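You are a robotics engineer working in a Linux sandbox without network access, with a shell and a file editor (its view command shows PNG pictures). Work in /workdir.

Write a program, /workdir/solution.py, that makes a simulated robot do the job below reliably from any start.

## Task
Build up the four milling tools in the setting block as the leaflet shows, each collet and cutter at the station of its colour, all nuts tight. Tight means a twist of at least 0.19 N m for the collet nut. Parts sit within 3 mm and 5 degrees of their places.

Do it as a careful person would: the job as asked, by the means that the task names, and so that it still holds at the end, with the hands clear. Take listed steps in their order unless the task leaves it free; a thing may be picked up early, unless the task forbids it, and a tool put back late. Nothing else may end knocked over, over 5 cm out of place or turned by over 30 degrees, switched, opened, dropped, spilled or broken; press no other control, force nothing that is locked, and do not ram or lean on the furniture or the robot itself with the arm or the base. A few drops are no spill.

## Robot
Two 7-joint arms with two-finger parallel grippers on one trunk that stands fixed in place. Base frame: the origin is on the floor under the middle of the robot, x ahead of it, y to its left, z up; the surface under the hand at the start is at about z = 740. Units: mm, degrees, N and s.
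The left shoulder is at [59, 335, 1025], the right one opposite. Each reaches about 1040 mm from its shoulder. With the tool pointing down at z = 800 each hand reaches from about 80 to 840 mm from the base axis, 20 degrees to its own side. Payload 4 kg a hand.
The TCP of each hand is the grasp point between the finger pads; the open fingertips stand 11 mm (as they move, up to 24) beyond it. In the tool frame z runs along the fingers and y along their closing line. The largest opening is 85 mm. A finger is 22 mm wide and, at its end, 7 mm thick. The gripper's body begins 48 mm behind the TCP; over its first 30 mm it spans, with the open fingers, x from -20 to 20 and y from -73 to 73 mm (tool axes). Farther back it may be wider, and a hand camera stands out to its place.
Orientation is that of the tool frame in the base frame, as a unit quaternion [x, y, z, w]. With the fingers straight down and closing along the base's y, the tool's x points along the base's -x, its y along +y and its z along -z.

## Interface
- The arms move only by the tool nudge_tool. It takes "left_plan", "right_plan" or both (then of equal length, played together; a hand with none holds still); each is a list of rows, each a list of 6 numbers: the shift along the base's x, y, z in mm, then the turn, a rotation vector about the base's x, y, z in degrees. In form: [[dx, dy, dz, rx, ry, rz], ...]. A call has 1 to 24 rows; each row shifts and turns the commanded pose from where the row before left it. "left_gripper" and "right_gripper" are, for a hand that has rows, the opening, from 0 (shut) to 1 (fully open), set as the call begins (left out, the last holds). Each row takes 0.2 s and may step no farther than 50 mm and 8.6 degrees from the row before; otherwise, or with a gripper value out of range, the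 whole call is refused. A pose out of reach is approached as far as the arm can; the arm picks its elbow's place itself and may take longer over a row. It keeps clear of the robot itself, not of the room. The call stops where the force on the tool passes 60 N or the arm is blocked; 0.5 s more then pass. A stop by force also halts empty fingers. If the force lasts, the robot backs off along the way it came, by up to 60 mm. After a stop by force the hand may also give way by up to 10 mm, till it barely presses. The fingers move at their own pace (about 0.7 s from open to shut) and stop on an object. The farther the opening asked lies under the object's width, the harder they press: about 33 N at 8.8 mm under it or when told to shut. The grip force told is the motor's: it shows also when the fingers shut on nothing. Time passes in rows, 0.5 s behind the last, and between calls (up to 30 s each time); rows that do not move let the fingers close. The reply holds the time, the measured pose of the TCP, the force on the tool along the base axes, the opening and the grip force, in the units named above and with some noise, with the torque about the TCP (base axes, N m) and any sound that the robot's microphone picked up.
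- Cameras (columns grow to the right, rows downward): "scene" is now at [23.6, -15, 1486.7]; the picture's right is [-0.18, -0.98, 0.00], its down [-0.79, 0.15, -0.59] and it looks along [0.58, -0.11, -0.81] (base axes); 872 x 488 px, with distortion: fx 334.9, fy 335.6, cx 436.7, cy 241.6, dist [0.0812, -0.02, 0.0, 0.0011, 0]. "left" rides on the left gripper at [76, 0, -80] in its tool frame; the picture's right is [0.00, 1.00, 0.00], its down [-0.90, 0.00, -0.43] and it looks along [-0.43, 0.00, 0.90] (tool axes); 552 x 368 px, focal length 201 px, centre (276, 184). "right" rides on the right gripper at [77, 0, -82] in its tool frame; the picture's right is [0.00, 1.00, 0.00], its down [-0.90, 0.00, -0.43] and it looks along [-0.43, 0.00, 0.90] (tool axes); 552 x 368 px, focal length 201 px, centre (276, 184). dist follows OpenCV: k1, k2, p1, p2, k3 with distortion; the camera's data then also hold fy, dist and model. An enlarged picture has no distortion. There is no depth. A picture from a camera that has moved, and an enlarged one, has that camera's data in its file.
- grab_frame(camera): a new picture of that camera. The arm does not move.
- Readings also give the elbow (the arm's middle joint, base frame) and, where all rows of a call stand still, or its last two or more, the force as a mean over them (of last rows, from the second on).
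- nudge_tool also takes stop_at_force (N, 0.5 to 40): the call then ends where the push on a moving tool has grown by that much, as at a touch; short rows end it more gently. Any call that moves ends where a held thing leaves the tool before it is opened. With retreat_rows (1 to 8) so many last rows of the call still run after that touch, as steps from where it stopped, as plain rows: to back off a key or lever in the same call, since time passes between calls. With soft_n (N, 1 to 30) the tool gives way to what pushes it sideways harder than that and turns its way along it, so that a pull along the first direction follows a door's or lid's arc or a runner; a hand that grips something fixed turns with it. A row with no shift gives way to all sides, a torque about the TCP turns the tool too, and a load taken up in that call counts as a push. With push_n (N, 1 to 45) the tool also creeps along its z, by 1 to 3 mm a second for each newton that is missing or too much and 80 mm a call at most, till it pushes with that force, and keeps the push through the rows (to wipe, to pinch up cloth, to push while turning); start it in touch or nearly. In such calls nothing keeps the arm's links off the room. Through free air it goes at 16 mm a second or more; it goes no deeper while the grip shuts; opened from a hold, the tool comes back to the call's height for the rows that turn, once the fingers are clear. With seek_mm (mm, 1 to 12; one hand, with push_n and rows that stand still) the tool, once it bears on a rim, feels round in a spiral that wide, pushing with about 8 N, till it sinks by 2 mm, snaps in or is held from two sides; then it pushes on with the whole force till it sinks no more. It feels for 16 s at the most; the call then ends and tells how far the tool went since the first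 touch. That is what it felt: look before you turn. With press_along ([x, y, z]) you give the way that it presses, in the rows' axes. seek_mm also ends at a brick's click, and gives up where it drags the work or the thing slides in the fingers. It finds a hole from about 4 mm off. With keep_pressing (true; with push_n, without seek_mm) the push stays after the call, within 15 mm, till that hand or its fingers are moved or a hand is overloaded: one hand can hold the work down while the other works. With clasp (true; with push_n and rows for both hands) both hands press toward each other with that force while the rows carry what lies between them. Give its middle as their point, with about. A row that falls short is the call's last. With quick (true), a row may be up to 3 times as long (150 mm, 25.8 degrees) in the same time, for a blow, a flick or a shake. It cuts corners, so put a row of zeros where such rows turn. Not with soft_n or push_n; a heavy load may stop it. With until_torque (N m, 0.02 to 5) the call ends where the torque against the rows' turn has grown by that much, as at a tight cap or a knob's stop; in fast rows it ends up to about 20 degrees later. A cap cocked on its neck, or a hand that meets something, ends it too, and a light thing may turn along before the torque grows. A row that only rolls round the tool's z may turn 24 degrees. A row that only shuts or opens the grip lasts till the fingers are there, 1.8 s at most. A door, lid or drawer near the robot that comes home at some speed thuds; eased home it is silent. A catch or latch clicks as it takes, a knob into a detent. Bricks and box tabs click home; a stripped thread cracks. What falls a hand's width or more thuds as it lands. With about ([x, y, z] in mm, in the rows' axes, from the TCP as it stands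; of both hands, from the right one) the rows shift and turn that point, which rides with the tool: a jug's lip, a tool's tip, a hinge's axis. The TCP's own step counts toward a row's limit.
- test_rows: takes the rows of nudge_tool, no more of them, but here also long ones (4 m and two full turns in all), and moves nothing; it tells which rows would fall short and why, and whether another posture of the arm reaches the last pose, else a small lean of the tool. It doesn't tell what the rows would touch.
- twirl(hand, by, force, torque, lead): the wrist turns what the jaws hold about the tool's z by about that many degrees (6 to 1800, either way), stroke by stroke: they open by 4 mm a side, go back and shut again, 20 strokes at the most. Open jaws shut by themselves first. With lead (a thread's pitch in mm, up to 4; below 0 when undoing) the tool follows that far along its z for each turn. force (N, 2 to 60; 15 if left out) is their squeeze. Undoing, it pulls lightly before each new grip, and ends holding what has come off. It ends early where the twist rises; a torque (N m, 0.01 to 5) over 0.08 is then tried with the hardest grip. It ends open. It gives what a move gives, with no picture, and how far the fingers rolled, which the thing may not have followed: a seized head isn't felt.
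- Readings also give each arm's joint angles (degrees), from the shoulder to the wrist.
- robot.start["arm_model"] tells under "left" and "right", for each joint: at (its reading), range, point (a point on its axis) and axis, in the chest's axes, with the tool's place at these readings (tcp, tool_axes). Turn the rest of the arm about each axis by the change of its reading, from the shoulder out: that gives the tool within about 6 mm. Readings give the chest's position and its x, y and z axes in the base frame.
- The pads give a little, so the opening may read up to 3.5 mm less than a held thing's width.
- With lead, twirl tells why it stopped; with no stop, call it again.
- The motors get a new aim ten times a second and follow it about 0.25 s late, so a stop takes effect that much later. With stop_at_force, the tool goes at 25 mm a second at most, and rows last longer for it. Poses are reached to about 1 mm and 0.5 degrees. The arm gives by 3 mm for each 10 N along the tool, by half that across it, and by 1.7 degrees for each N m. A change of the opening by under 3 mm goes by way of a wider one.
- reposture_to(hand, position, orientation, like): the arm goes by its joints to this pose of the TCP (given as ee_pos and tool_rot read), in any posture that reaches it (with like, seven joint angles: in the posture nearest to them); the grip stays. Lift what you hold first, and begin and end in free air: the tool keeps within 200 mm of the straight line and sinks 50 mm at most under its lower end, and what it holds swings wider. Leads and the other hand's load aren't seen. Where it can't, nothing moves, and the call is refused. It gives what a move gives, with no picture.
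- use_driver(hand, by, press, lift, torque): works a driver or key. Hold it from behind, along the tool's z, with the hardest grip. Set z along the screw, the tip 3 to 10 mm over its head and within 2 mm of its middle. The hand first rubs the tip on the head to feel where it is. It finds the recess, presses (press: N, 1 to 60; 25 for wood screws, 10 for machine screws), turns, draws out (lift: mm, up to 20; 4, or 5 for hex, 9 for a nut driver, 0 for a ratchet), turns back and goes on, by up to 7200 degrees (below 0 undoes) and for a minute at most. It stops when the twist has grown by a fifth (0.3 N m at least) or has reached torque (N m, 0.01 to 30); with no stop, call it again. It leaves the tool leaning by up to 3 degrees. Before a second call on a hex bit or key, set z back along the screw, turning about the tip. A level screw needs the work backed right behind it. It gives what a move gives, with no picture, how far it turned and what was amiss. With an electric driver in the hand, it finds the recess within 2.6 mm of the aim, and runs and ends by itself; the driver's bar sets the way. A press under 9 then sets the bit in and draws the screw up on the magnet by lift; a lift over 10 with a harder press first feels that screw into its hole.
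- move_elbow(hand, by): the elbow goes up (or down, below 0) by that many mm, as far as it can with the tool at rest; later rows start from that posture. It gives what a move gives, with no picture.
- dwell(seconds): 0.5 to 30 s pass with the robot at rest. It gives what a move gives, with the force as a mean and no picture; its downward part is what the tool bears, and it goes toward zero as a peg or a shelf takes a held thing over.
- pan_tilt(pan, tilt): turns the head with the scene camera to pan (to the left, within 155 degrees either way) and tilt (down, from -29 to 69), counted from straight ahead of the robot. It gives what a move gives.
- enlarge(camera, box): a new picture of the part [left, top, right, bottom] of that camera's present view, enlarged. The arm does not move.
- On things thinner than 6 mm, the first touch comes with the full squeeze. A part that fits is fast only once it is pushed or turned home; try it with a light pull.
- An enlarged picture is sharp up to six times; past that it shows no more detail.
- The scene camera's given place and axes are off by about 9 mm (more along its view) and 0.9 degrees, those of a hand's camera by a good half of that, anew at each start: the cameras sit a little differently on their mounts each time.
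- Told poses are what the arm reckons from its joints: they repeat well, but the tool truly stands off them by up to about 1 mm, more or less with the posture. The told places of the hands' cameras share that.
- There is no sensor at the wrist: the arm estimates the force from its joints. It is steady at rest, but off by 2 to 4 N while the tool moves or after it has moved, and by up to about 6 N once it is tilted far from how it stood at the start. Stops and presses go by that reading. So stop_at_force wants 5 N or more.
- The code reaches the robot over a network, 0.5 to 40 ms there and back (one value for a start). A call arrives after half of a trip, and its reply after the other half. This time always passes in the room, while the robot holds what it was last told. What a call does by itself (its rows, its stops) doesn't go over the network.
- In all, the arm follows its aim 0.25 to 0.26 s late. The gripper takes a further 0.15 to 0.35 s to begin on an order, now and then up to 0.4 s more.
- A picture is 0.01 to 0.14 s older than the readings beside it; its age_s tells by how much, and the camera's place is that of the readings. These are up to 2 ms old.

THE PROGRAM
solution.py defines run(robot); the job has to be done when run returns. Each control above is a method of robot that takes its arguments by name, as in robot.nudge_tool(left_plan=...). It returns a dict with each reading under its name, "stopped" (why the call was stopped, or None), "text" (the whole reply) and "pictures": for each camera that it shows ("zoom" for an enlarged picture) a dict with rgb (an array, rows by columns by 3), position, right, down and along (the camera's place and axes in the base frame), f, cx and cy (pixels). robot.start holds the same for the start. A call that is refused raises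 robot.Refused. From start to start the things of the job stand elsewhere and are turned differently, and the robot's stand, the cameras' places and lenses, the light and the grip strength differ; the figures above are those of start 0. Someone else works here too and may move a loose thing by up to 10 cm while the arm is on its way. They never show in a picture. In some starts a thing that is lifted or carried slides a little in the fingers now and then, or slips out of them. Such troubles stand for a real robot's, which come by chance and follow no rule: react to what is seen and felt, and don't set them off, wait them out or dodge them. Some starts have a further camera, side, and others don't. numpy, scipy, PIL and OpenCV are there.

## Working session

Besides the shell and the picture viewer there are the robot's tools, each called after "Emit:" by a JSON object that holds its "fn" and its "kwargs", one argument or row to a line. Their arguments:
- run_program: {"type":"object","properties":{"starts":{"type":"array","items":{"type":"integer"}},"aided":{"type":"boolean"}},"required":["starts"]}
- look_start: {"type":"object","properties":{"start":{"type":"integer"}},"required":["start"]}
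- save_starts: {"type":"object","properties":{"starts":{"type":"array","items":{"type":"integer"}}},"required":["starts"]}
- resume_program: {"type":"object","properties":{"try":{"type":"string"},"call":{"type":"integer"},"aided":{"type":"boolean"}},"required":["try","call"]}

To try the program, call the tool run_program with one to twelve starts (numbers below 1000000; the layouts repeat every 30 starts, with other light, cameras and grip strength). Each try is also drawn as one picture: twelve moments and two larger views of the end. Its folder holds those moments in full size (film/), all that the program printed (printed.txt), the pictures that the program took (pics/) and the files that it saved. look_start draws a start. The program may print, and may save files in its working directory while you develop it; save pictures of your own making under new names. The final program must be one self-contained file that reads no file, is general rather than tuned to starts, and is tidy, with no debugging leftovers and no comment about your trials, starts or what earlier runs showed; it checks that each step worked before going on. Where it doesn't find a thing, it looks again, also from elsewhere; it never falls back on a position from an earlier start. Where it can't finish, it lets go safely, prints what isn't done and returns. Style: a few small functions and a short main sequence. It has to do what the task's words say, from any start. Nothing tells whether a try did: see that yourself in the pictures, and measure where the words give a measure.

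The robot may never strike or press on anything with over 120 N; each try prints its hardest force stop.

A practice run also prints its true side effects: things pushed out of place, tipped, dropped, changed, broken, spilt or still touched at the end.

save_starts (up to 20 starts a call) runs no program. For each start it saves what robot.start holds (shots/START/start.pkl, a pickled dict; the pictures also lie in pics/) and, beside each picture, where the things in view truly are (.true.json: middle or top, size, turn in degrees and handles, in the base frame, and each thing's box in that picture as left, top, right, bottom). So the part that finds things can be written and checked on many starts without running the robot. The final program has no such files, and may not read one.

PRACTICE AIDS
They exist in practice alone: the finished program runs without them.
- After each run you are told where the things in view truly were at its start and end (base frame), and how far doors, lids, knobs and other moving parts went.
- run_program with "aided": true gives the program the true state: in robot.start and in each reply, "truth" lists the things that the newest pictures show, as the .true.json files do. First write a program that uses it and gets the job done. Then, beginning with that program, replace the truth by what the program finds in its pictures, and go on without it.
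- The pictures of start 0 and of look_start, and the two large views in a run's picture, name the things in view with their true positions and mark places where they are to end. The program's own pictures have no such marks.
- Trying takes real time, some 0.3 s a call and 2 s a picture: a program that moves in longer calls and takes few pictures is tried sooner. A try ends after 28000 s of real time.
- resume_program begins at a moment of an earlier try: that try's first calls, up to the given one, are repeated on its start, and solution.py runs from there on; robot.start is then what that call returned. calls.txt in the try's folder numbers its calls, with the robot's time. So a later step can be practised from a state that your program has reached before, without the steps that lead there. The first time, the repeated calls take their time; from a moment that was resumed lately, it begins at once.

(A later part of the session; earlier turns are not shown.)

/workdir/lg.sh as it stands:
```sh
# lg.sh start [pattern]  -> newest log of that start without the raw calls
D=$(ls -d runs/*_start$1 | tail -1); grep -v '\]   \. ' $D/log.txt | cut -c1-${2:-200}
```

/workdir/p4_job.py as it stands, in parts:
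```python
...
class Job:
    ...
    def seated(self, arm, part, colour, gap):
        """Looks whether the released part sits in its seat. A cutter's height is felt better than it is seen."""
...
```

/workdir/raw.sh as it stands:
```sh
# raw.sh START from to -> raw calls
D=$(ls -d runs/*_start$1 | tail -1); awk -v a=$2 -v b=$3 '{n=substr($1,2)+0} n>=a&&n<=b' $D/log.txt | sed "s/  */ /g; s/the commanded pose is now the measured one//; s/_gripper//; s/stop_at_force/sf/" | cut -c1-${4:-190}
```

```bash
cd /workdir; cat > ev2.sh <<'EOF'
# ev2.sh START from to [w] -> log lines without raw calls; inspections reduced to their best
bash lg.sh $1 300 | awk -v a=$2 -v b=$3 '{n=substr($1,2)+0} n>=a&&n<=b' | sed 's/  */ /g' | awk '/<genexpr>/{ if($1!=k){ if(k) print best; k=$1; q=-9 } if($8>q){q=$8;best=$0}; next } { if(k) print best; k=""; print } END{if(k) print best}' | grep -v 'check_station.*q 0\.[3-9]\|seated.*q 0\.[4-9]' | cut -c1-${4:-160}
EOF
for s in 62 76; do echo == $s; n=$(bash lg.sh $s | grep -n 'X transfer the cutter slipped' | head -1 | sed 's/.*\[\([0-9]*\) .*/\1/'); bash ev2.sh $s $n 9999 | grep -v nut | head -46; done
```

```text
== 62
[386 656] X transfer the cutter slipped out of the fingers
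[398 662] S cutter red 49 0.74@728,-509 0.28@908,-322L93 0.27@758,-529L148
[399 662] PLAN cutter red right [ 726.6 -509.6 823.1 20. 8. 0. ] [ 628.9 -136.2 881.3 20. 8. 0. ] seat
[401 670] M 92 sight cutter q 0.61 p 0.71 moved [-0.7 -0.2 0. ] at [ 727.2 -509.4 743.8] err [-0.8 -0.4 -0.2] tilt 0.0/0
[407 680] M 93 check_load cutter q 0.47 p 0.79 moved [-0.2 0. -0.5] at [ 629.1 -135.8 877.3] err [-1.1 0. -1.8] tilt 0.5/0
[407 680] LOAD 1.54 1.54 slid [-1.3 -0. -1.5] swung 0
[413 688] gap -1.2
[416 690] M 95 seated cutter q 0.39 p 0.94 moved [-0.1 0.1 -0.9] at [ 629.9 -135.5 801.1] err [-0.3 -0.5 -0.9] tilt 0.2/0
[416 690] DONE cutter red
[417 690] PLAN cutter yellow right [ 696.2 -550.3 823.1 10. 8. 0. ] [ 628.8 -363.7 881.3 10. 8. 0. ] seat
[419 695] M 96 sight cutter q 0.73 p 0.67 moved [-0.2 1.3 -0. ] at [ 697.4 -548.8 743.8] err [-0.6 0.2 -0.2] tilt 0.0/0
[423 702] HOOK drop 78
[427 707] X transfer the cutter slipped out of the fingers
[439 712] S cutter yellow 49 0.52@672,-561L-150 0.14@671,-586 0.13@697,-632L-60
[443 720] M 103 <genexpr> cutter q 0.35 p 0.94 moved [ 1. -0.1 0.4] at [ 712.1 -545.9 773.1] err [-0. -0.2 -1.1] tilt 88.9/90
[444 720] PLAN cutter yellow right [ 699.1 -551. 790.5 21.4 0. 0. ] [527.7 -52. 764.1 0. 1.1 0. ] STAGE hold 3 lies True
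[446 727] M 115 sight cutter q 0.33 p 0.84 moved [-1.5 1.6 1.8] at [ 710.6 -544.3 774.9] err [-1.1 0.3 0.2] tilt 89.6/90
[452 740] M 116 check_load cutter q 0.69 p 0.92 moved [ 0.1 -0. 1. ] at [541.3 -51.2 772.3] err [-1.7 0.7 -0.4] tilt 91.0/91
[452 740] LOAD 1.53 1.53 slid [-0.6 0.5 -0.2] swung 1
[456 746] notyet cutter yellow
[458 751] PLAN cutter yellow left [ 472.7 -51.5 764.4 -180.5 0. 0. ] [ 618.9 -350.2 872. -50. 89.9 0. ] seat
[461 760] M 117 sight cutter q 0.59 p 0.93 moved [ 0.1 -0.2 1.3] at [542.7 -52.3 748.3] err [-1.3 -0.2 2. ] tilt 89.1/90
[468 774] M 118 check_load cutter q 0.66 p 0.69 moved [-0.2 -0.1 -0.1] at [ 630. -363.3 875.2] err [-0.6 0.6 1.2] tilt 0.6/1
[468 774] LOAD 1.53 1.53 slid [ 1.4 -0.1 -1.1] swung -1
[469 774] M 119 check_station collet q 0.15 p 0.39 moved [-0.6 0.7 -0.1] at [ 629.4 -362.8 809.9] err [-0.6 1.2 0.4] tilt 0.0/0
[472 782] M 120 check_load cutter q 0.45 p 0.90 moved [-0.9 0.2 0.8] at [542.2 -53.5 778.7] err [-1.8 -0.2 1.8] tilt 88.5/89
[472 782] LOAD 1.48 1.48 slid [ 0.2 0.6 -0.2] swung 0
[476 788] X transfer the yellow station does not look as it should
[477 788] PLAN cutter yellow left [ 472.4 -51.6 765.7 -180.4 0. 0. ] [ 619.4 -350.8 872.2 -50. 89.3 0. ] seat
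[479 790] M 121 sight cutter q 0.62 p 0.93 moved [-0.3 0.2 0.3] at [542.2 -51.8 748.6] err [-1.8 -0.4 2.4] tilt 88.9/90
[486 804] M 122 check_load cutter q 0.66 p 0.76 moved [ 0.3 -0.6 -1.1] at [ 629.1 -364.1 874.9] err [-0.6 0.8 0.9] tilt 0.5/1
[486 804] LOAD 1.67 1.67 slid [ 1.5 -0.2 -1.1] swung -1
[487 804] M 123 check_station collet q 0.11 p 0.36 moved [-0.9 0.6 -0.1] at [ 629.2 -362.9 809.9] err [-0.8 1.1 0.4] tilt 0.0/0
[490 812] M 124 check_load cutter q 0.46 p 0.84 moved [ 1.3 -0.3 -0.8] at [541.9 -52.6 778. ] err [-1.1 -0.1 2. ] tilt 88.7/89
[490 812] LOAD 1.58 1.58 slid [-0.5 0.3 -1.4] swung -1
[494 818] X transfer the yellow station does not look as it should
[495 818] PLAN cutter yellow left [ 472.8 -50.9 766. -180.2 0. 0. ] [ 619.6 -351. 872.3 -50. 89.1 0. ] seat
[497 820] M 125 sight cutter q 0.61 p 0.93 moved [-0.6 0.4 -0.1] at [542.2 -50.7 748.5] err [-1.8 0.3 2.2] tilt 89.0/90
[504 835] M 126 check_load cutter q 0.68 p 0.69 moved [-0. -0.1 -0.7] at [ 629.7 -364. 873.2] err [-0.2 0.6 0.2] tilt 0.7/1
[504 835] LOAD 1.68 1.68 slid [ 1.7 -0.4 -1.7] swung -1
[505 835] M 127 check_station collet q 0.15 p 0.38 moved [-0.8 0.5 -0.1] at [ 629.3 -363. 809.9] err [-0.7 1. 0.4] tilt 0.0/0
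[508 842] M 128 check_load cutter q 0.47 p 0.86 moved [-0.3 -0.1 0.3] at [539.1 -50.8 780.3] err [-1.9 0.3 2.4] tilt 88.5/89
[508 842] LOAD 1.67 1.67 slid [0.4 0.2 0.1] swung 0
[512 850] X transfer the yellow station does not look as it should
[513 850] PLAN cutter yellow left [ 472.6 -50.7 765.9 -180.1 0. 0. ] [ 619.7 -351.1 872.3 -50. 89. 0. ] seat
[515 851] M 129 sight cutter q 0.61 p 0.93 moved [-0.1 0.3 -0.3] at [542.5 -50.5 748.2] err [-1.5 0.5 1.9] tilt 89.1/90
== 76
[437 667] X transfer the cutter slipped out of the fingers
[449 671] S cutter blue 49 0.67@736,-426 0.24@876,-255L-87 0.22@897,-235L-94
[450 671] PLAN cutter blue right [ 735.5 -424.8 823. -50. 8. 0. ] [ 629. -112.1 881.3 0. 8. 0. ] seat
[452 680] M 81 sight cutter q 0.67 p 0.81 moved [-2.7 -1.9 0.1] at [ 733.7 -427.7 743.9] err [-0.3 0.3 -0.1] tilt 0.0/0
[458 690] M 82 check_load cutter q 0.66 p 0.64 moved [-0.5 0.1 -0.8] at [ 629.8 -111.3 876.8] err [-1.1 1. -2.2] tilt 0.5/0
[458 690] LOAD 1.64 1.64 slid [-1.4 0.8 -1.8] swung 0
[465 699] gap -1.2
[468 701] DONE cutter blue
[469 701] PLAN cutter green right [ 765. -279.6 822.9 30. 16. 0. ] [ 627.4 -188.4 881. 30. 16. 0. ] seat
[471 706] M 85 sight cutter q 0.59 p 0.62 moved [-1.2 -2.2 0.1] at [ 766.1 -280.4 743.9] err [ 0.1 0.6 -0.1] tilt 0.0/0
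[475 712] HOOK drop 62
[479 716] X transfer the cutter slipped out of the fingers
[491 722] S cutter green 49 0.49@826,-292L92 0.16@804,-288L106 0.14@865,-115L-89
[496 736] M 94 <genexpr> cutter q 0.51 p 0.81 moved [ 0.8 -1. -1.3] at [ 827.8 -335.1 745.8] err [ 1.5 0.9 -0.4] tilt 90.3/90
[496 736] X plan the cutter is out of reach
[496 736] X transfer the cutter is out of reach
[496 736] X plan the cutter is out of reach
[496 736] X transfer the cutter is out of reach
[496 736] X plan the cutter is out of reach
[496 736] X transfer the cutter is out of reach
[496 736] X plan the cutter is out of reach
[496 736] X transfer the cutter is out of reach
[496 736] X plan the cutter is out of reach
[496 736] X transfer the cutter is out of reach
[496 736] X plan the cutter is out of reach
[496 736] X transfer the cutter is out of reach
[496 736] X plan the cutter is out of reach
[496 736] X transfer the cutter is out of reach
[496 736] X plan the cutter is out of reach
[496 736] X transfer the cutter is out of reach
[496 736] X plan the cutter is out of reach
[496 736] X transfer the cutter is out of reach
[496 736] X plan the cutter is out of reach
[496 736] X transfer the cutter is out of reach
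[496 736] X plan the cutter is out of reach
[496 736] X transfer the cutter is out of reach
[504 759] HOOK drop 81
[528 793] LOAD 1.71 1.71 slid [-0.3 -0.2 0.2] swung 0
[535 802] gap 0.7
[539 809] END real 2330 cpu 632 MB 347
```

```bash
cd /workdir && wc -l p*.py && cat p1_vision.py
```

```text
  498 p1_vision.py
  122 p2_find.py
  265 p3_arm.py
  490 p4_job.py
 1375 total
"""Builds up four milling tools in the setting block: holders, collets, cutters, then nuts.

Each hand camera is calibrated on its own finger pads. Parts are found, and measured on the bench,
in the fingers and in the block, by fitting their edges to the pictures. Units: mm, degrees, N.
"""
from dataclasses import dataclass, field, replace
from functools import lru_cache

import cv2
import numpy as np
from scipy import ndimage
from scipy.spatial.transform import Rotation

BENCH = 740.0
AREA, CELL = np.array([[180, 1060], [-920, 680]]), 4           # the part of the bench that is mapped, and its cells
SIZES = {"red": 8, "blue": 10, "green": 12, "yellow": 14}      # the stations, from left to right
HUES = {"red": 0, "yellow": 50, "green": 135, "blue": 222}
UP = np.array([0.0, 0.0, 1.0])


class Trouble(Exception):
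    """A step did not work out."""


class Lost(Trouble):
    """A part is not where it was thought to be."""


# ---------------------------------------------------------------- geometry

def turn(vector):
    return Rotation.from_rotvec(vector, degrees=True).as_matrix()


def turn_z(angle):
    return turn([0, 0, angle])


def rotvec(axes):
    return Rotation.from_matrix(axes).as_rotvec(degrees=True)


def wrap(angle, period=360):
    return (angle + period / 2) % period - period / 2


def upright(axes):
    return turn_z(heading(axes[:, 0]))


def heading(vector):
    return np.degrees(np.arctan2(vector[..., 1], vector[..., 0]))


def apart(a, b):
    return np.linalg.norm(a[..., :2] - b[..., :2], axis=-1)


def span(half, step):
    return np.arange(-int(half / step), int(half / step) + 1) * step


def grid(*axes):
    return np.stack(np.meshgrid(*axes, indexing="ij"), -1).reshape(-1, len(axes)).astype(float)


def line(a, b, count):
    """Edge samples, one to a row: a point and the edge's direction there."""
    a, b = np.array(a, float), np.array(b, float)
    points = a + (np.arange(count)[:, None] + 0.5) / count * (b - a)
    return np.c_[points, np.tile((b - a) / np.linalg.norm(b - a), (count, 1))]


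@lru_cache(None)
def ring(radius, z, flat=np.inf):
    a = np.linspace(0, 2 * np.pi, int(20 + 1.6 * radius), endpoint=False)
    x, y = radius * np.cos(a), radius * np.sin(a)
    edge = np.c_[x, np.clip(y, -flat, flat), z + 0 * a, -np.sin(a), np.cos(a), 0 * a]
    edge[abs(y) > flat, 3:] = [1, 0, 0]
    return edge


def rectangle(x0, x1, half, z):
    corners = [x0, -half, z], [x1, -half, z], [x1, half, z], [x0, half, z]
    return np.vstack([line(corners[i - 1], corners[i], 7) for i in range(4)])


def moved(edge, place, axes=np.eye(3)):
    return np.c_[edge[:, :3] @ axes.T + place, edge[:, 3:] @ axes.T]


# ---------------------------------------------------------------- the things of the job

@dataclass
class Shape:
    """A turned part, with z running from its foot along its axis."""
    profile: list           # (radius, z) of the outside, from foot to top
    rings: list             # (radius, z) of the circular edges; then the distance of their flats, if they have any
    paint: list             # (radius, z) of circles that have the part's colour
    holds: tuple            # z at which the fingers take it: as it stands; to right it; then others, to shift it as it lies
    floor: float            # lowest z that the fingertips may come to as it stands
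    bore: float = 0.0
    flat: float = np.inf
    side_rings: list = ()   # further circular edges, which show when it has fallen
    groove: list = ()       # dark circles by which it is known when it lies

    @property
    def height(self):
        return self.profile[-1][1]

    @property
    def width(self):
        return 2 * self.radius(self.holds[0])

    def radius(self, z):
        r, at = np.array(self.profile).T
        return np.interp(z, at, r, left=-1, right=-1)

    def inside(self, q):
        rho = np.hypot(q[..., 0], q[..., 1])
        return (rho < self.radius(q[..., 2]) - 0.2) & (rho > self.bore + 0.2) & (abs(q[..., 1]) < self.flat - 0.2)

    def skin(self):
        """Samples all over the outside."""
        circles = [(self.radius(z), z, self.flat) for z in np.arange(0, self.height, 1.5)]
        return np.vstack([ring(*circle) for circle in circles + self.rings])

    def outline(self, eye, fallen):
        """The circles, and the flanks as seen from the eye."""
        edges = [ring(*circle) for circle in [*self.rings, *self.side_rings * fallen]]
        for (r0, z0), (r1, z1) in zip(self.profile, self.profile[1:]):
            cosine = (r0 + (eye[2] - z0) * (r1 - r0) / (z1 - z0)) / np.hypot(*eye[:2])
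            if z1 - z0 > 5 and abs(cosine) < 0.9 and r0 < self.flat:
                for a in np.arctan2(eye[1], eye[0]) + np.arccos(cosine) * np.array([-1, 1]):
                    c, s = np.cos(a), np.sin(a)
                    edges.append(line([r0 * c, r0 * s, z0], [r1 * c, r1 * s, z1], int((z1 - z0) / 2.5)))
        return np.vstack(edges)


class BlockShape:
    """The setting block, from the middle of its top; the labels lie toward -x."""
    stations = {colour: np.array([0, 114.0 - 76 * i, 0]) for i, colour in enumerate(SIZES)}
    label = np.array([-48.5, 0, -29.75])
    height, holds, paint = 39.0, (0,), [(23, 0)]

    def inside(self, q):
        return (abs(q[..., 0]) < 34) & (abs(q[..., 1]) < 150) & (q[..., 2] < -3)

    def outline(self, eye, fallen):
        station = np.vstack([ring(20.7, 0), ring(19.2, -1.8), rectangle(-59.15, -37.85, 30.15, self.label[2]),
                             line([-35.1, 15, 0], [-35.1, 61, 0], 8), line([35.1, 15, 0], [35.1, 61, 0], 8)])
        return np.vstack([moved(station, place) for place in self.stations.values()])


BLOCK = BlockShape()
HOLDER = Shape([(17.9, 0), (19.1, 25.4), (26, 25.5), (26, 43.2), (25.3, 44.1), (16, 44.2), (16, 80), (15.2, 81)],
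               [(26, 25.5, 22), (26.1, 31.3, 22.1), (26, 37, 22), (25.3, 44.2, 21.3), (16, 44.4), (15.2, 80.8), (13.3, 80.8)],
               paint=[(14.3, 81), (20, 44.3)], holds=(66, 34.5), floor=47, bore=13.3, flat=22,
               side_rings=[(17.4, 0), (16, 66.5)], groove=[(26, 34.2, 22)])
NUT = Shape([(19.9, 0), (19.9, 20), (16.1, 26)], [(19.9, 0), (16.1, 26), (9, 26)],
            paint=[(19.9, 14), (18.5, 22.3)], holds=(14, 14), floor=3, bore=9)


def collet(size):
    return Shape([(9.6, 0), (12.4, 24.3), (12.4, 33.3), (10.7, 37)],
                 [(9.6, 0), (12.4, 24.3), (12.4, 33.3), (10.7, 37), (size / 2 + 1.75, 37), (size / 2 + 0.2, 35.6)],
                 paint=[(12.4, 29), (9.8, 37)], holds=(29, 31, 12), floor=21, bore=size / 2 + 1,
                 side_rings=[(size / 2 + 0.2, 0)])


def cutter(size):
    r = size / 2
    return Shape([(r, 0), (r, 79), (r - 2, 84)], [(r, 0), (r, 43.5), (r, 50.5)],
                 paint=[(r, 47), (r, 45), (r, 49)], holds=(70, 70, 42, 14), floor=50, side_rings=[(r / 2, 84)])


@dataclass(eq=False)
class Thing:
    kind: str
    colour: str
    shape: Shape
    place: np.ndarray = None
    axes: np.ndarray = field(default_factory=lambda: np.eye(3))
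    sunk: float = -np.inf    # so much of its foot stands hidden in a rack
    keyed: bool = False     # as a goal: its turn about its axis matters
    hold: int = 0           # which of the shape's holds is used

    @property
    def middle(self):
        return self.point(self.shape.height / 2)

    @property
    def held_spot(self):
        return self.point(self.shape.holds[self.hold])

    @property
    def width(self):
        return 2 * self.shape.radius(self.shape.holds[self.hold])

    @property
    def opening(self):
        """How wide the fingers open for it."""
        return self.width + (9 if self.lies else 14)

    @property
    def hull(self):
        return np.vstack([moved(ring(r, z), self.place, self.axes)[:, :3] for r, z in self.shape.profile])

    @property
    def lies(self):
        return bool(abs(self.axes[2, 2]) < 0.7)

    @property
    def fallen(self):
        return bool(self.axes[2, 2] < 0.7)

    @property
    def paint(self):
        """The colour by which it is known, and the circles that have it."""
        return ("black", self.shape.groove) if self.lies and self.shape.groove else (self.colour, self.shape.paint)

    def like(self, other):
        return (self.kind, self.colour) == (other.kind, other.colour)

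    def rests_like(self, other):
        return np.linalg.norm(self.middle - other.middle) < 8 and self.axes[:, 2] @ other.axes[:, 2] > 0.8

    def clashes(self, other):
        """Whether the two would take up the same room."""
        return apart(self.middle, other.middle) < (14 if self.lies or other.lies else 26)

    def point(self, z):
        return self.place + z * self.axes[:, 2]

    def local(self, points):
        return (points - self.place) @ self.axes

    def carried(self, shift, rotation, centre):
        return replace(self, place=centre + shift + rotation @ (self.place - centre), axes=rotation @ self.axes)

    def turned(self, vector, z):
        """Turned by this rotation vector about the point at z on its axis."""
        return self.carried(0, turn(vector), self.point(z))

    def hides(self, points, eye):
        way = (eye - points) / np.linalg.norm(eye - points, axis=1, keepdims=True)
        path = self.local(points)[:, None] + np.r_[0.6:6:0.9, 7:130:3][:, None] * (way @ self.axes)[:, None]
        return self.shape.inside(path).any(1)

    def in_sight(self, edge, view, others):
        edge = moved(edge[edge[:, 2] >= self.sunk], self.place, self.axes)
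        edge = edge[view.shows(edge[:, :3])]
        for thing in {self, *others}:
            edge = edge[~thing.hides(edge[:, :3], view.eye)]
        return edge

    def edges(self, view, others=()):
        hole = [ring(self.shape.width / 2 + 1.5, self.sunk)] if self.sunk > 0 else []
        return self.in_sight(np.vstack([self.shape.outline(self.local(view.eye), self.fallen), *hole]), view, others)

    def painted(self, view, others=(), shifts=np.zeros(3)):
        """The share of its coloured surface that has that colour in the view, were it shifted so."""
        colour, circles = self.paint
        spots = self.in_sight(np.vstack([ring(*circle) for circle in circles]), view, others)
        return view.sample(view.masks()[colour], spots[:, :3] + shifts[..., None, :]).sum(-1) / max(len(spots), 1)


# ---------------------------------------------------------------- pictures

class View:
    """A picture with its camera's pose, corrected by the mount's error (shift and turn)."""

    def __init__(self, picture, mount, bench_colour, fingers=()):
        self.rgb, self.f = picture["rgb"], picture["f"]
        self.centre = np.array([picture["cx"], picture["cy"]]) - 0.5
        axes = Rotation.from_matrix(np.array([picture[k] for k in ("right", "down", "along")]).T).as_matrix()
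        self.eye = np.array(picture["position"]) + axes @ mount[:3]
        self.axes = axes @ turn(mount[3:])
        self.bench_colour = np.float32(bench_colour)
        self.clear = np.pad(np.ones(np.subtract(self.rgb.shape[:2], 6), np.uint8), 3)
        for corners in fingers:
            cv2.fillConvexPoly(self.clear, cv2.convexHull(np.int32(self.pixel(corners))), 0)

    def pixel(self, points):
        q = (points - self.eye) @ self.axes
        return self.centre + self.f * q[..., :2] / np.maximum(q[..., 2:], 1)

    def on_level(self, pixels, z):
        """Where these pixels lie at this height, if that is over the mapped part of the bench."""
        rays = np.c_[(pixels - self.centre) / self.f, np.ones(len(pixels))] @ self.axes.T
        points = self.eye + rays * (z - self.eye[2]) / np.minimum(rays[:, 2:], -0.01)
        return points[((points[:, :2] > AREA[:, 0]) & (points[:, :2] < AREA[:, 1])).all(1)]

    def scale(self, points):
        """Pixels per mm at the middle of these points."""
        return self.f / max((np.atleast_2d(points)[:, :3].mean(0) - self.eye) @ self.axes[:, 2], 30)

    def shows(self, points):
        return self.sample(self.clear, points) > 0

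    def sample(self, image, points):
        """The image's values at these points' pixels; zero outside the picture."""
        at = np.rint(self.pixel(points)).astype(int)
        inside = ((at >= 0) & (at < image.shape[1::-1])).all(-1)
        at[~inside] = 0
        values = image[at[..., 1], at[..., 0]]
        values[~inside] = 0
        return values

    @lru_cache(8)
    def masks(self):
        """The pixels of each colour, judged against the bench's."""
        balanced = cv2.GaussianBlur(np.float32(self.rgb), (0, 0), 0.7) / self.bench_colour
        hue, saturation, value = cv2.split(cv2.cvtColor(balanced, cv2.COLOR_RGB2HSV))
        bench = ndimage.binary_opening((saturation < 0.08) & (value > 0.55) & (value < 1.3), np.ones((4, 4)))
        masks = {"bench": bench, "steel": ~bench & (saturation < 0.35) & (value > 0.6), "black": value < 0.65}
        for name, middle in HUES.items():
            masks[name] = (abs(wrap(hue - middle)) < 25) & (saturation > 0.33) & (value > 0.3)
        return {name: mask & (self.clear > 0) for name, mask in masks.items()}

    @lru_cache(8)
    def smoothed(self, blur):
        return cv2.GaussianBlur(16 * np.sqrt(np.float32(self.rgb)), (0, 0), blur)

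    @lru_cache(12)
    def directions(self, blur):
        """Edge normals as complex numbers of twice their angle; near length 1 where the edge is clear."""
        x, y = (cv2.Sobel(self.smoothed(blur), -1, *order) * (blur / 8) for order in ((1, 0), (0, 1)))
        xx, yy, xy = (np.einsum("ijk,ijk->ij", a, b) for a, b in ((x, x), (y, y), (x, y)))
        return (xx - yy + 2j * xy) / (xx + yy + 12)

    def normals(self, edge):
        along = self.pixel(edge[:, :3] + 0.05 * edge[:, 3:]) - self.pixel(edge[:, :3])
        return along[:, ::-1] * [1, -1] / (np.linalg.norm(along, axis=1, keepdims=True) + 1e-9)

    def agreement(self, edge, shifts, blur):
        """For each shift and sample, how well one of the picture's edges runs along it: 1 at best."""
        if not len(edge):
            return np.zeros((len(shifts), 0))
        image = self.directions(round(max(1.0, blur * self.scale(edge)) * 2) / 2)
        normal = np.complex64(self.normals(edge) @ [1, -1j])
        return np.vstack([(self.sample(image, edge[:, :3] + some[:, None]) * normal ** 2).real
                          for some in np.array_split(shifts, len(shifts) // 1000 + 1)])

    def nearest_edges(self, edge, reach):
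        """Across each sample, the picture's edge within reach (mm): its pixel, normal and whether it is there."""
        reach = max(2, round(reach * self.scale(edge)))
        steps = span(reach + 1, 0.5)
        start, normal = self.pixel(edge[:, :3]), self.normals(edge)
        path = (start[:, None] + steps[:, None] * normal[:, None]).astype(np.float32)
        strip = cv2.remap(self.smoothed(0.9), path[..., 0], path[..., 1], cv2.INTER_CUBIC, borderMode=cv2.BORDER_REPLICATE)
        slope = np.linalg.norm(strip[:, 2:] - strip[:, :-2], axis=2)
        before, here, after = slope[:, :-2], slope[:, 1:-1], slope[:, 2:]
        peaks = np.sqrt(here) * (here >= before) * (here >= after) * np.exp(-(steps[2:-2] / reach) ** 2)
        best = np.arange(len(edge)), peaks.argmax(1)
        bend = np.minimum(before - 2 * here + after, -1e-6)[best]
        offset = steps[2:-2][best[1]] + np.clip((before - after)[best] / bend / 4, -0.5, 0.5)
        there = (peaks[best] > 0) & (here[best] > 3.5) & self.shows(edge[:, :3])
        return start + offset[:, None] * normal, normal, there


def best_shifts(sights, reach, step, frame, bonus=lambda shifts: 0):
    """The shifts along the frame's axes at which the edges lie best, the best first. sights pairs views with edges."""
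    spans = [span(half, step) for half in reach]
    shifts = grid(*spans) @ frame.T
    each = np.hstack([view.agreement(edge, shifts, step / 2) for view, edge in sights])
    scores = each.sum(1) / (each.shape[1] + 1) + bonus(shifts)
    peaks = scores == ndimage.maximum_filter(scores.reshape([len(steps) for steps in spans]), 3).ravel()
    return list(shifts[peaks][np.argsort(-scores[peaks])])


def match(sights, blur=0.3):
    """How well the pictures bear out these edges, the worst stretches counting most: 1 at best."""
    each = np.concatenate([view.agreement(edge, np.zeros((1, 3)), blur)[0] for view, edge in sights])
    pieces = np.sort([piece.sum() / (len(piece) + 1) for piece in np.array_split(each, 12)])
    return np.average(pieces, weights=np.linspace(1, 0.1, 12))


def fit(sights, centre, errors, reaches, frame=np.eye(3)):
    """The shift, and the turn about the centre, that lay the edges on their pictures.

    errors holds the likely size of the shift along the frame's x, y, z and of the turn about them.
    """
    sights = [(view, edge) for view, edge in sights if len(edge)]
    x, unit = np.zeros(6), np.eye(6)

    def motion(x):
        return frame @ (x * errors)[:3], turn(frame @ (x * errors)[3:])

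    def shifted(edge, x):
        shift, rotation = motion(x)
        return moved(moved(edge, -centre), centre + shift, rotation)

    def misses(x):
        return np.concatenate([((view.pixel(shifted(edge, x)[:, :3]) - at) * normal).sum(1)[there] / view.scale(edge)
                               for (view, edge), (at, normal, there) in zip(sights, found)])

    for reach in reaches if sights else ():
        found = [view.nearest_edges(shifted(edge, x), reach) for view, edge in sights]
        slopes = (np.array([misses(x + 0.01 * step) for step in unit]) - misses(x)).T / 0.01
        for _ in range(3):
            miss = misses(x)
            weight = 1 / (miss ** 2 + (reach / 3) ** 2) / 3
            x = x - np.linalg.solve(slopes.T * weight @ slopes + unit, slopes.T * weight @ miss + x)
    return motion(x)


def looks(part, view):
    """Points on the part's outside, in its own frame, and the view's edge directions there."""
    skin = part.in_sight(part.shape.skin(), view, ())[:, :3]
    return part.local(skin), view.sample(view.directions(1), skin)


def recognise(guess, known_looks, view, shifts):
    """The guess at the shift at which its edges, its colour and its known looks fit the view best, after its score."""
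    skin, was = known_looks
    now = view.sample(view.directions(1) * view.clear, guess.place + skin @ guess.axes.T + shifts[:, None])
    edge = guess.edges(view)
    scores = ((now @ was.conj()).real / np.sqrt((abs(now) ** 2).sum(1) * (abs(was) ** 2).sum() + 1)
              + view.agreement(edge, shifts, 0.3).sum(1) / (len(edge) + 10) + guess.painted(view, (), shifts) / 4)
    return scores.max(), replace(guess, place=guess.place + shifts[scores.argmax()])


def fingertip(width):
    """How far the fingertips stand beyond the TCP at this opening."""
    return np.interp(width, [30, 45, 60, 72, 85], [23.4, 22.1, 19.2, 15.7, 10.57])


def finger_boxes(width):
    """The corners of boxes round each finger's pad, back and links, in the tool frame."""
    tip, y = fingertip(width), width / 2
    boxes = [(11, y, y + 7, tip - 38, tip), (9, y + 5, y + 14, tip - 45, tip - 11), (15, y + 6, min(73, y + 48), -60, tip - 42)]
    return [grid((-x, x), (side * y0, side * y1), (z0, z1)) for x, y0, y1, z0, z1 in boxes for side in (1, -1)]


def pad_edges():
    """Edges of the two pads of the wide open fingers, in the tool frame."""
    tip, edges = fingertip(85), []
    for side in (1, -1):
        face, inner, outer = side * 42.8, side * 44.37, side * 49.43
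        edges += [line([11, y, tip - 4], [11, y, tip - 36], 14) for y in (inner, outer)]
        edges += [line([-11, face, tip - 5], [-11, face, tip - 25], 10),
                  line([11, inner, tip - 37.6], [11, outer, tip - 37.6], 6),
                  line([8.65, inner, tip], [8.65, outer - side, tip], 6),
                  line([7, face, tip], [-7, face, tip], 8)]
    return np.vstack(edges)


def mount_error(views, place, axes):
    """The camera's error on its mount, from an uncorrected view of each wide open finger; and the fit's quality."""
    pads = moved(pad_edges(), place, axes)
    eye, camera, shift = views[0].eye, views[0].axes, np.zeros(3)

    def sights(edge):
        return list(zip(views, np.split(edge, 2)))

    for reach, step in (((16, 16, 28), 1.2), ((1.6, 1.6, 2.8), 0.35)):
        shift = shift + best_shifts(sights(moved(pads, shift)), reach, step, camera)[0]
    pads = moved(pads, shift)
    more, rotation = fit(sights(pads), eye, [3, 3, 3, 0.4, 0.4, 0.4], (0.6, 0.4, 0.3, 0.2, 0.2))
    quality = match(sights(moved(moved(pads, -eye), eye + more, rotation)), 0.1)
    return np.r_[-(shift + rotation.T @ more) @ camera, rotvec(rotation.T) @ camera], quality


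def measure(things, views, reach, errors, others=(), twist=0, frame=np.eye(3)):
    """The things as fitted to the views, moved as one, and the fit's quality.

    They are sought within reach along the frame's axes, and turned by up to twist about the first one's axis.
    Where the views leave it open, they stay near where they were thought to be.
    """
    def sights(group):
        return [(view, np.vstack([thing.edges(view, [*others, *group]) for thing in group])) for view in views]

    def carried(group, shift, rotation=np.eye(3)):
        return [thing.carried(shift, rotation, group[0].held_spot) for thing in group]

    def paint(group, shifts=np.zeros(3)):
        return group[0].painted(views[0], [*others, *group], shifts) / 4

    def likely(group, reach, step):
        return best_shifts(sights(group), reach, step, frame, lambda shifts: paint(group, shifts))

    def fitted(group):
        group = carried(group, likely(group, np.minimum(reach, 1), 0.5)[0])
        if twist:
            turns = {angle: carried(group, 0, turn(angle * group[0].axes[:, 2])) for angle in span(twist, max(twist / 12, 2))}
            group = turns[max(turns, key=lambda angle: match(sights(turns[angle]), 0.6) - abs(angle) / twist / 30)]
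        for reaches in ((1.2, 0.8), (0.6, 0.5, 0.4)):
            group = carried(group, *fit(sights(group), group[0].held_spot, errors, reaches, frame))
        return group, match(sights(group), 0.5)

    def merit(result):
        group, quality = result
        away = np.linalg.norm(group[0].held_spot - things[0].held_spot)
        return quality + paint(group) - min(away, 4) / 60

    shifts = likely(things, reach, 1.5)[:4]
    return max((fitted(carried(things, shift)) for shift in ([0] + shifts if max(reach) > 3 else shifts[:1])), key=merit)
```

```bash
cd /workdir && cat p2_find.py
```

```text
# ---------------------------------------------------------------- finding things

def bench_spots(step, z):
    return grid(np.arange(*AREA[0], step), np.arange(*AREA[1], step), [z])


def as_map(values, step=CELL):
    return values.reshape(len(np.arange(*AREA[0], step)), -1)


def find_block(views):
    """The block, found by its row of four coloured labels; or None."""
    spots = bench_spots(CELL, BENCH + BLOCK.height + BLOCK.label[2])
    coloured = np.any([view.sample(np.dstack([view.masks()[colour] for colour in SIZES]), spots) for view in views], 0)
    shares = [ndimage.uniform_filter(as_map(1.0 * seen), (20 // CELL, 60 // CELL)) for seen in coloured.T]
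    best, block = 2.0, None
    for yaw in span(45, 1.5):
        score = sum(ndimage.shift(share, -(turn_z(yaw) @ station)[:2] / CELL, order=1)
                    for share, station in zip(shares, BLOCK.stations.values()))
        if score.max() > best:
            best = score.max()
            block = Thing("block", "steel", BLOCK, spots[score.argmax()] - turn_z(yaw) @ BLOCK.label, turn_z(yaw))
    if block:
        views = sorted(views, key=lambda view: -len(block.edges(view)) * view.scale(block.place))[:4]
        for reach in (9, 3):
            [block], quality = measure([block], views, (reach, reach, 0), [3, 3, 0, 0, 0, 1], twist=reach / 2)
        return block if quality > 0.15 else None


@lru_cache(2)
def patches(view, colour, width):
    """The pixels at and around patches of this colour that are not too large for a part of this width."""
    mask = view.masks()[colour].astype(np.uint8)
    limit = int((1.5 * width + 15) * view.f / (view.eye[2] - BENCH - 40))
    if colour in HUES:
        _, labels, sizes, _ = cv2.connectedComponentsWithStats(mask)
        mask = mask * (sizes[:, 2:4].max(1) < limit)[labels]
    if colour == "black":
        mask = cv2.morphologyEx(mask, cv2.MORPH_TOPHAT, np.ones((limit, limit)))
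    return 2 * np.argwhere(cv2.dilate(mask, np.ones((13, 13)))[::2, ::2])[:, ::-1]


def evidence(view, part, others, blur):
    return match([(view, part.edges(view, others))], blur) * np.sqrt(part.painted(view, others))


def guesses(view, part, block):
    """Scored guesses at where the view shows the part, turned as it is and at its height."""
    colour, [(radius, z, *_), *_] = part.paint
    mark = z * part.axes[:, 2] + 0.8 * radius * part.lies * UP
    spots = view.on_level(patches(view, colour, part.shape.width * (colour == part.colour)), part.place[2] + mark[2])
    spots = spots[np.unique(spots // 2 @ [1000, 1, 0], return_index=True)[1]]
    cells = spots // 40 @ [1000, 1, 0]
    for cell in np.unique(cells):
        feet = spots[cells == cell] - mark
        edge = replace(part, place=feet.mean(0)).edges(view)
        scores = view.agreement(edge, feet - feet.mean(0), 1.2).sum(1) / (20 + len(edge))
        guess = replace(part, place=feet[scores.argmax()])
        if scores.max() > 0.1 and (abs(block.local(guess.middle)[:2]) > (62, 165)).any():
            yield evidence(view, guess, [block], 1.2), guess


def sightings(view, rests, block):
    """The best guesses in the view, each fitted and scored. rests holds the part in each way that it may be resting."""
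    tried = []
    for score, guess in sorted((hit for rest in rests for hit in guesses(view, rest, block)), key=lambda hit: -hit[0]):
        if score > 0.06 and len(tried) < 5 + len(rests) // 8 and not any(guess.rests_like(other) for other in tried):
            tried.append(guess)
            swing = 6 * guess.lies
            [guess], _ = measure([guess], [view], (2, 2, 0), [2, 2, 0.5, swing / 2, swing / 2, 3 + swing], [block],
                                 twist=90 * (guess.kind == "holder"))
            yield evidence(view, guess, [block], 0.6), guess, view.eye


def search(views, wanted, block):
    """Where the views show the wanted parts, the surest first. A second viewpoint that agrees makes a find surer."""
    hits = sorted((hit for view in views for rests in wanted for hit in sightings(view, rests, block)), key=lambda hit: -hit[0])
    found = []
    for score, part, eye in hits:
        if all(apart(part.middle, other.middle) > 20 for _, other in found if other.like(part)):
            second = [more for more, other, elsewhere in hits
                      if other.like(part) and other.rests_like(part) and apart(eye, elsewhere) > 50]
            found.append((score + max(second, default=0) / 2, part))
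    return sorted(found, key=lambda hit: -hit[0])


def standing(part):
    """The part at the height at which it would stand: a cutter in its rack, a collet in a rack or not."""
    foot = {"cutter": 4, "collet": 2}.get(part.kind, 0)
    return replace(part, place=(BENCH + foot) * UP, axes=np.eye(3), sunk=24 if part.kind == "cutter" else -np.inf)


def lying(part):
    """The part in each way that it may come to rest when it falls: on its side, or on its head."""
    shape, r = part.shape, part.shape.radius(0)
    levels = {"holder": [(23, 0), (17, 18)], "collet": [(r, 6.5)], "cutter": [(r, 0), (r + 28, 0)], "nut": [(r, 0)]}
    rests = [replace(part, place=(BENCH + height) * UP, axes=turn_z(yaw) @ turn([0, 90 - slope, 0]) @ turn_z(90), sunk=-np.inf)
             for height, slope in levels[part.kind] for yaw in range(0, 360, 15)]
    if part.kind != "cutter":
        rests.append(replace(part, place=(BENCH + shape.height) * UP, axes=turn([180, 0, 0])))
    return rests


def variants(find):
    """The find, and ways of lying that look much like it from one side: a long part may lean, a cutter be reversed."""
    across, mark = turn_z(heading(find.axes[:, 2]))[:, 1], find.paint[1][0][1]
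    pitches, flips = span(16 * (find.shape.height > 50), 16), (0, 180) if find.kind == "cutter" else (0,)
    return [find.turned(pitch * across, mark).turned((swing + flip) * UP, mark)
            for pitch, swing, flip in grid(pitches, span(8, 4 * len(flips)), flips)] if find.lies else [find]


def clutter_map(views):
    """For each cell of the bench, how high something may stand on it: no view shows bare bench through it."""
    hidden, heights, bare = True, 0.0, [view.masks()["bench"] for view in views]
    for z in range(0, 260, 10):
        spots = bench_spots(CELL, BENCH + z)
        hidden &= ~np.any([view.sample(mask, spots) for view, mask in zip(views, bare)], 0)
        heights = heights + 10 * as_map(hidden)
    taken = ndimage.binary_opening(heights > 0, np.ones((3, 3)))
    return BENCH + taken * np.clip(heights, 25, 25 + 2.5 * CELL * np.maximum(ndimage.distance_transform_edt(taken) - 2, 0))
```

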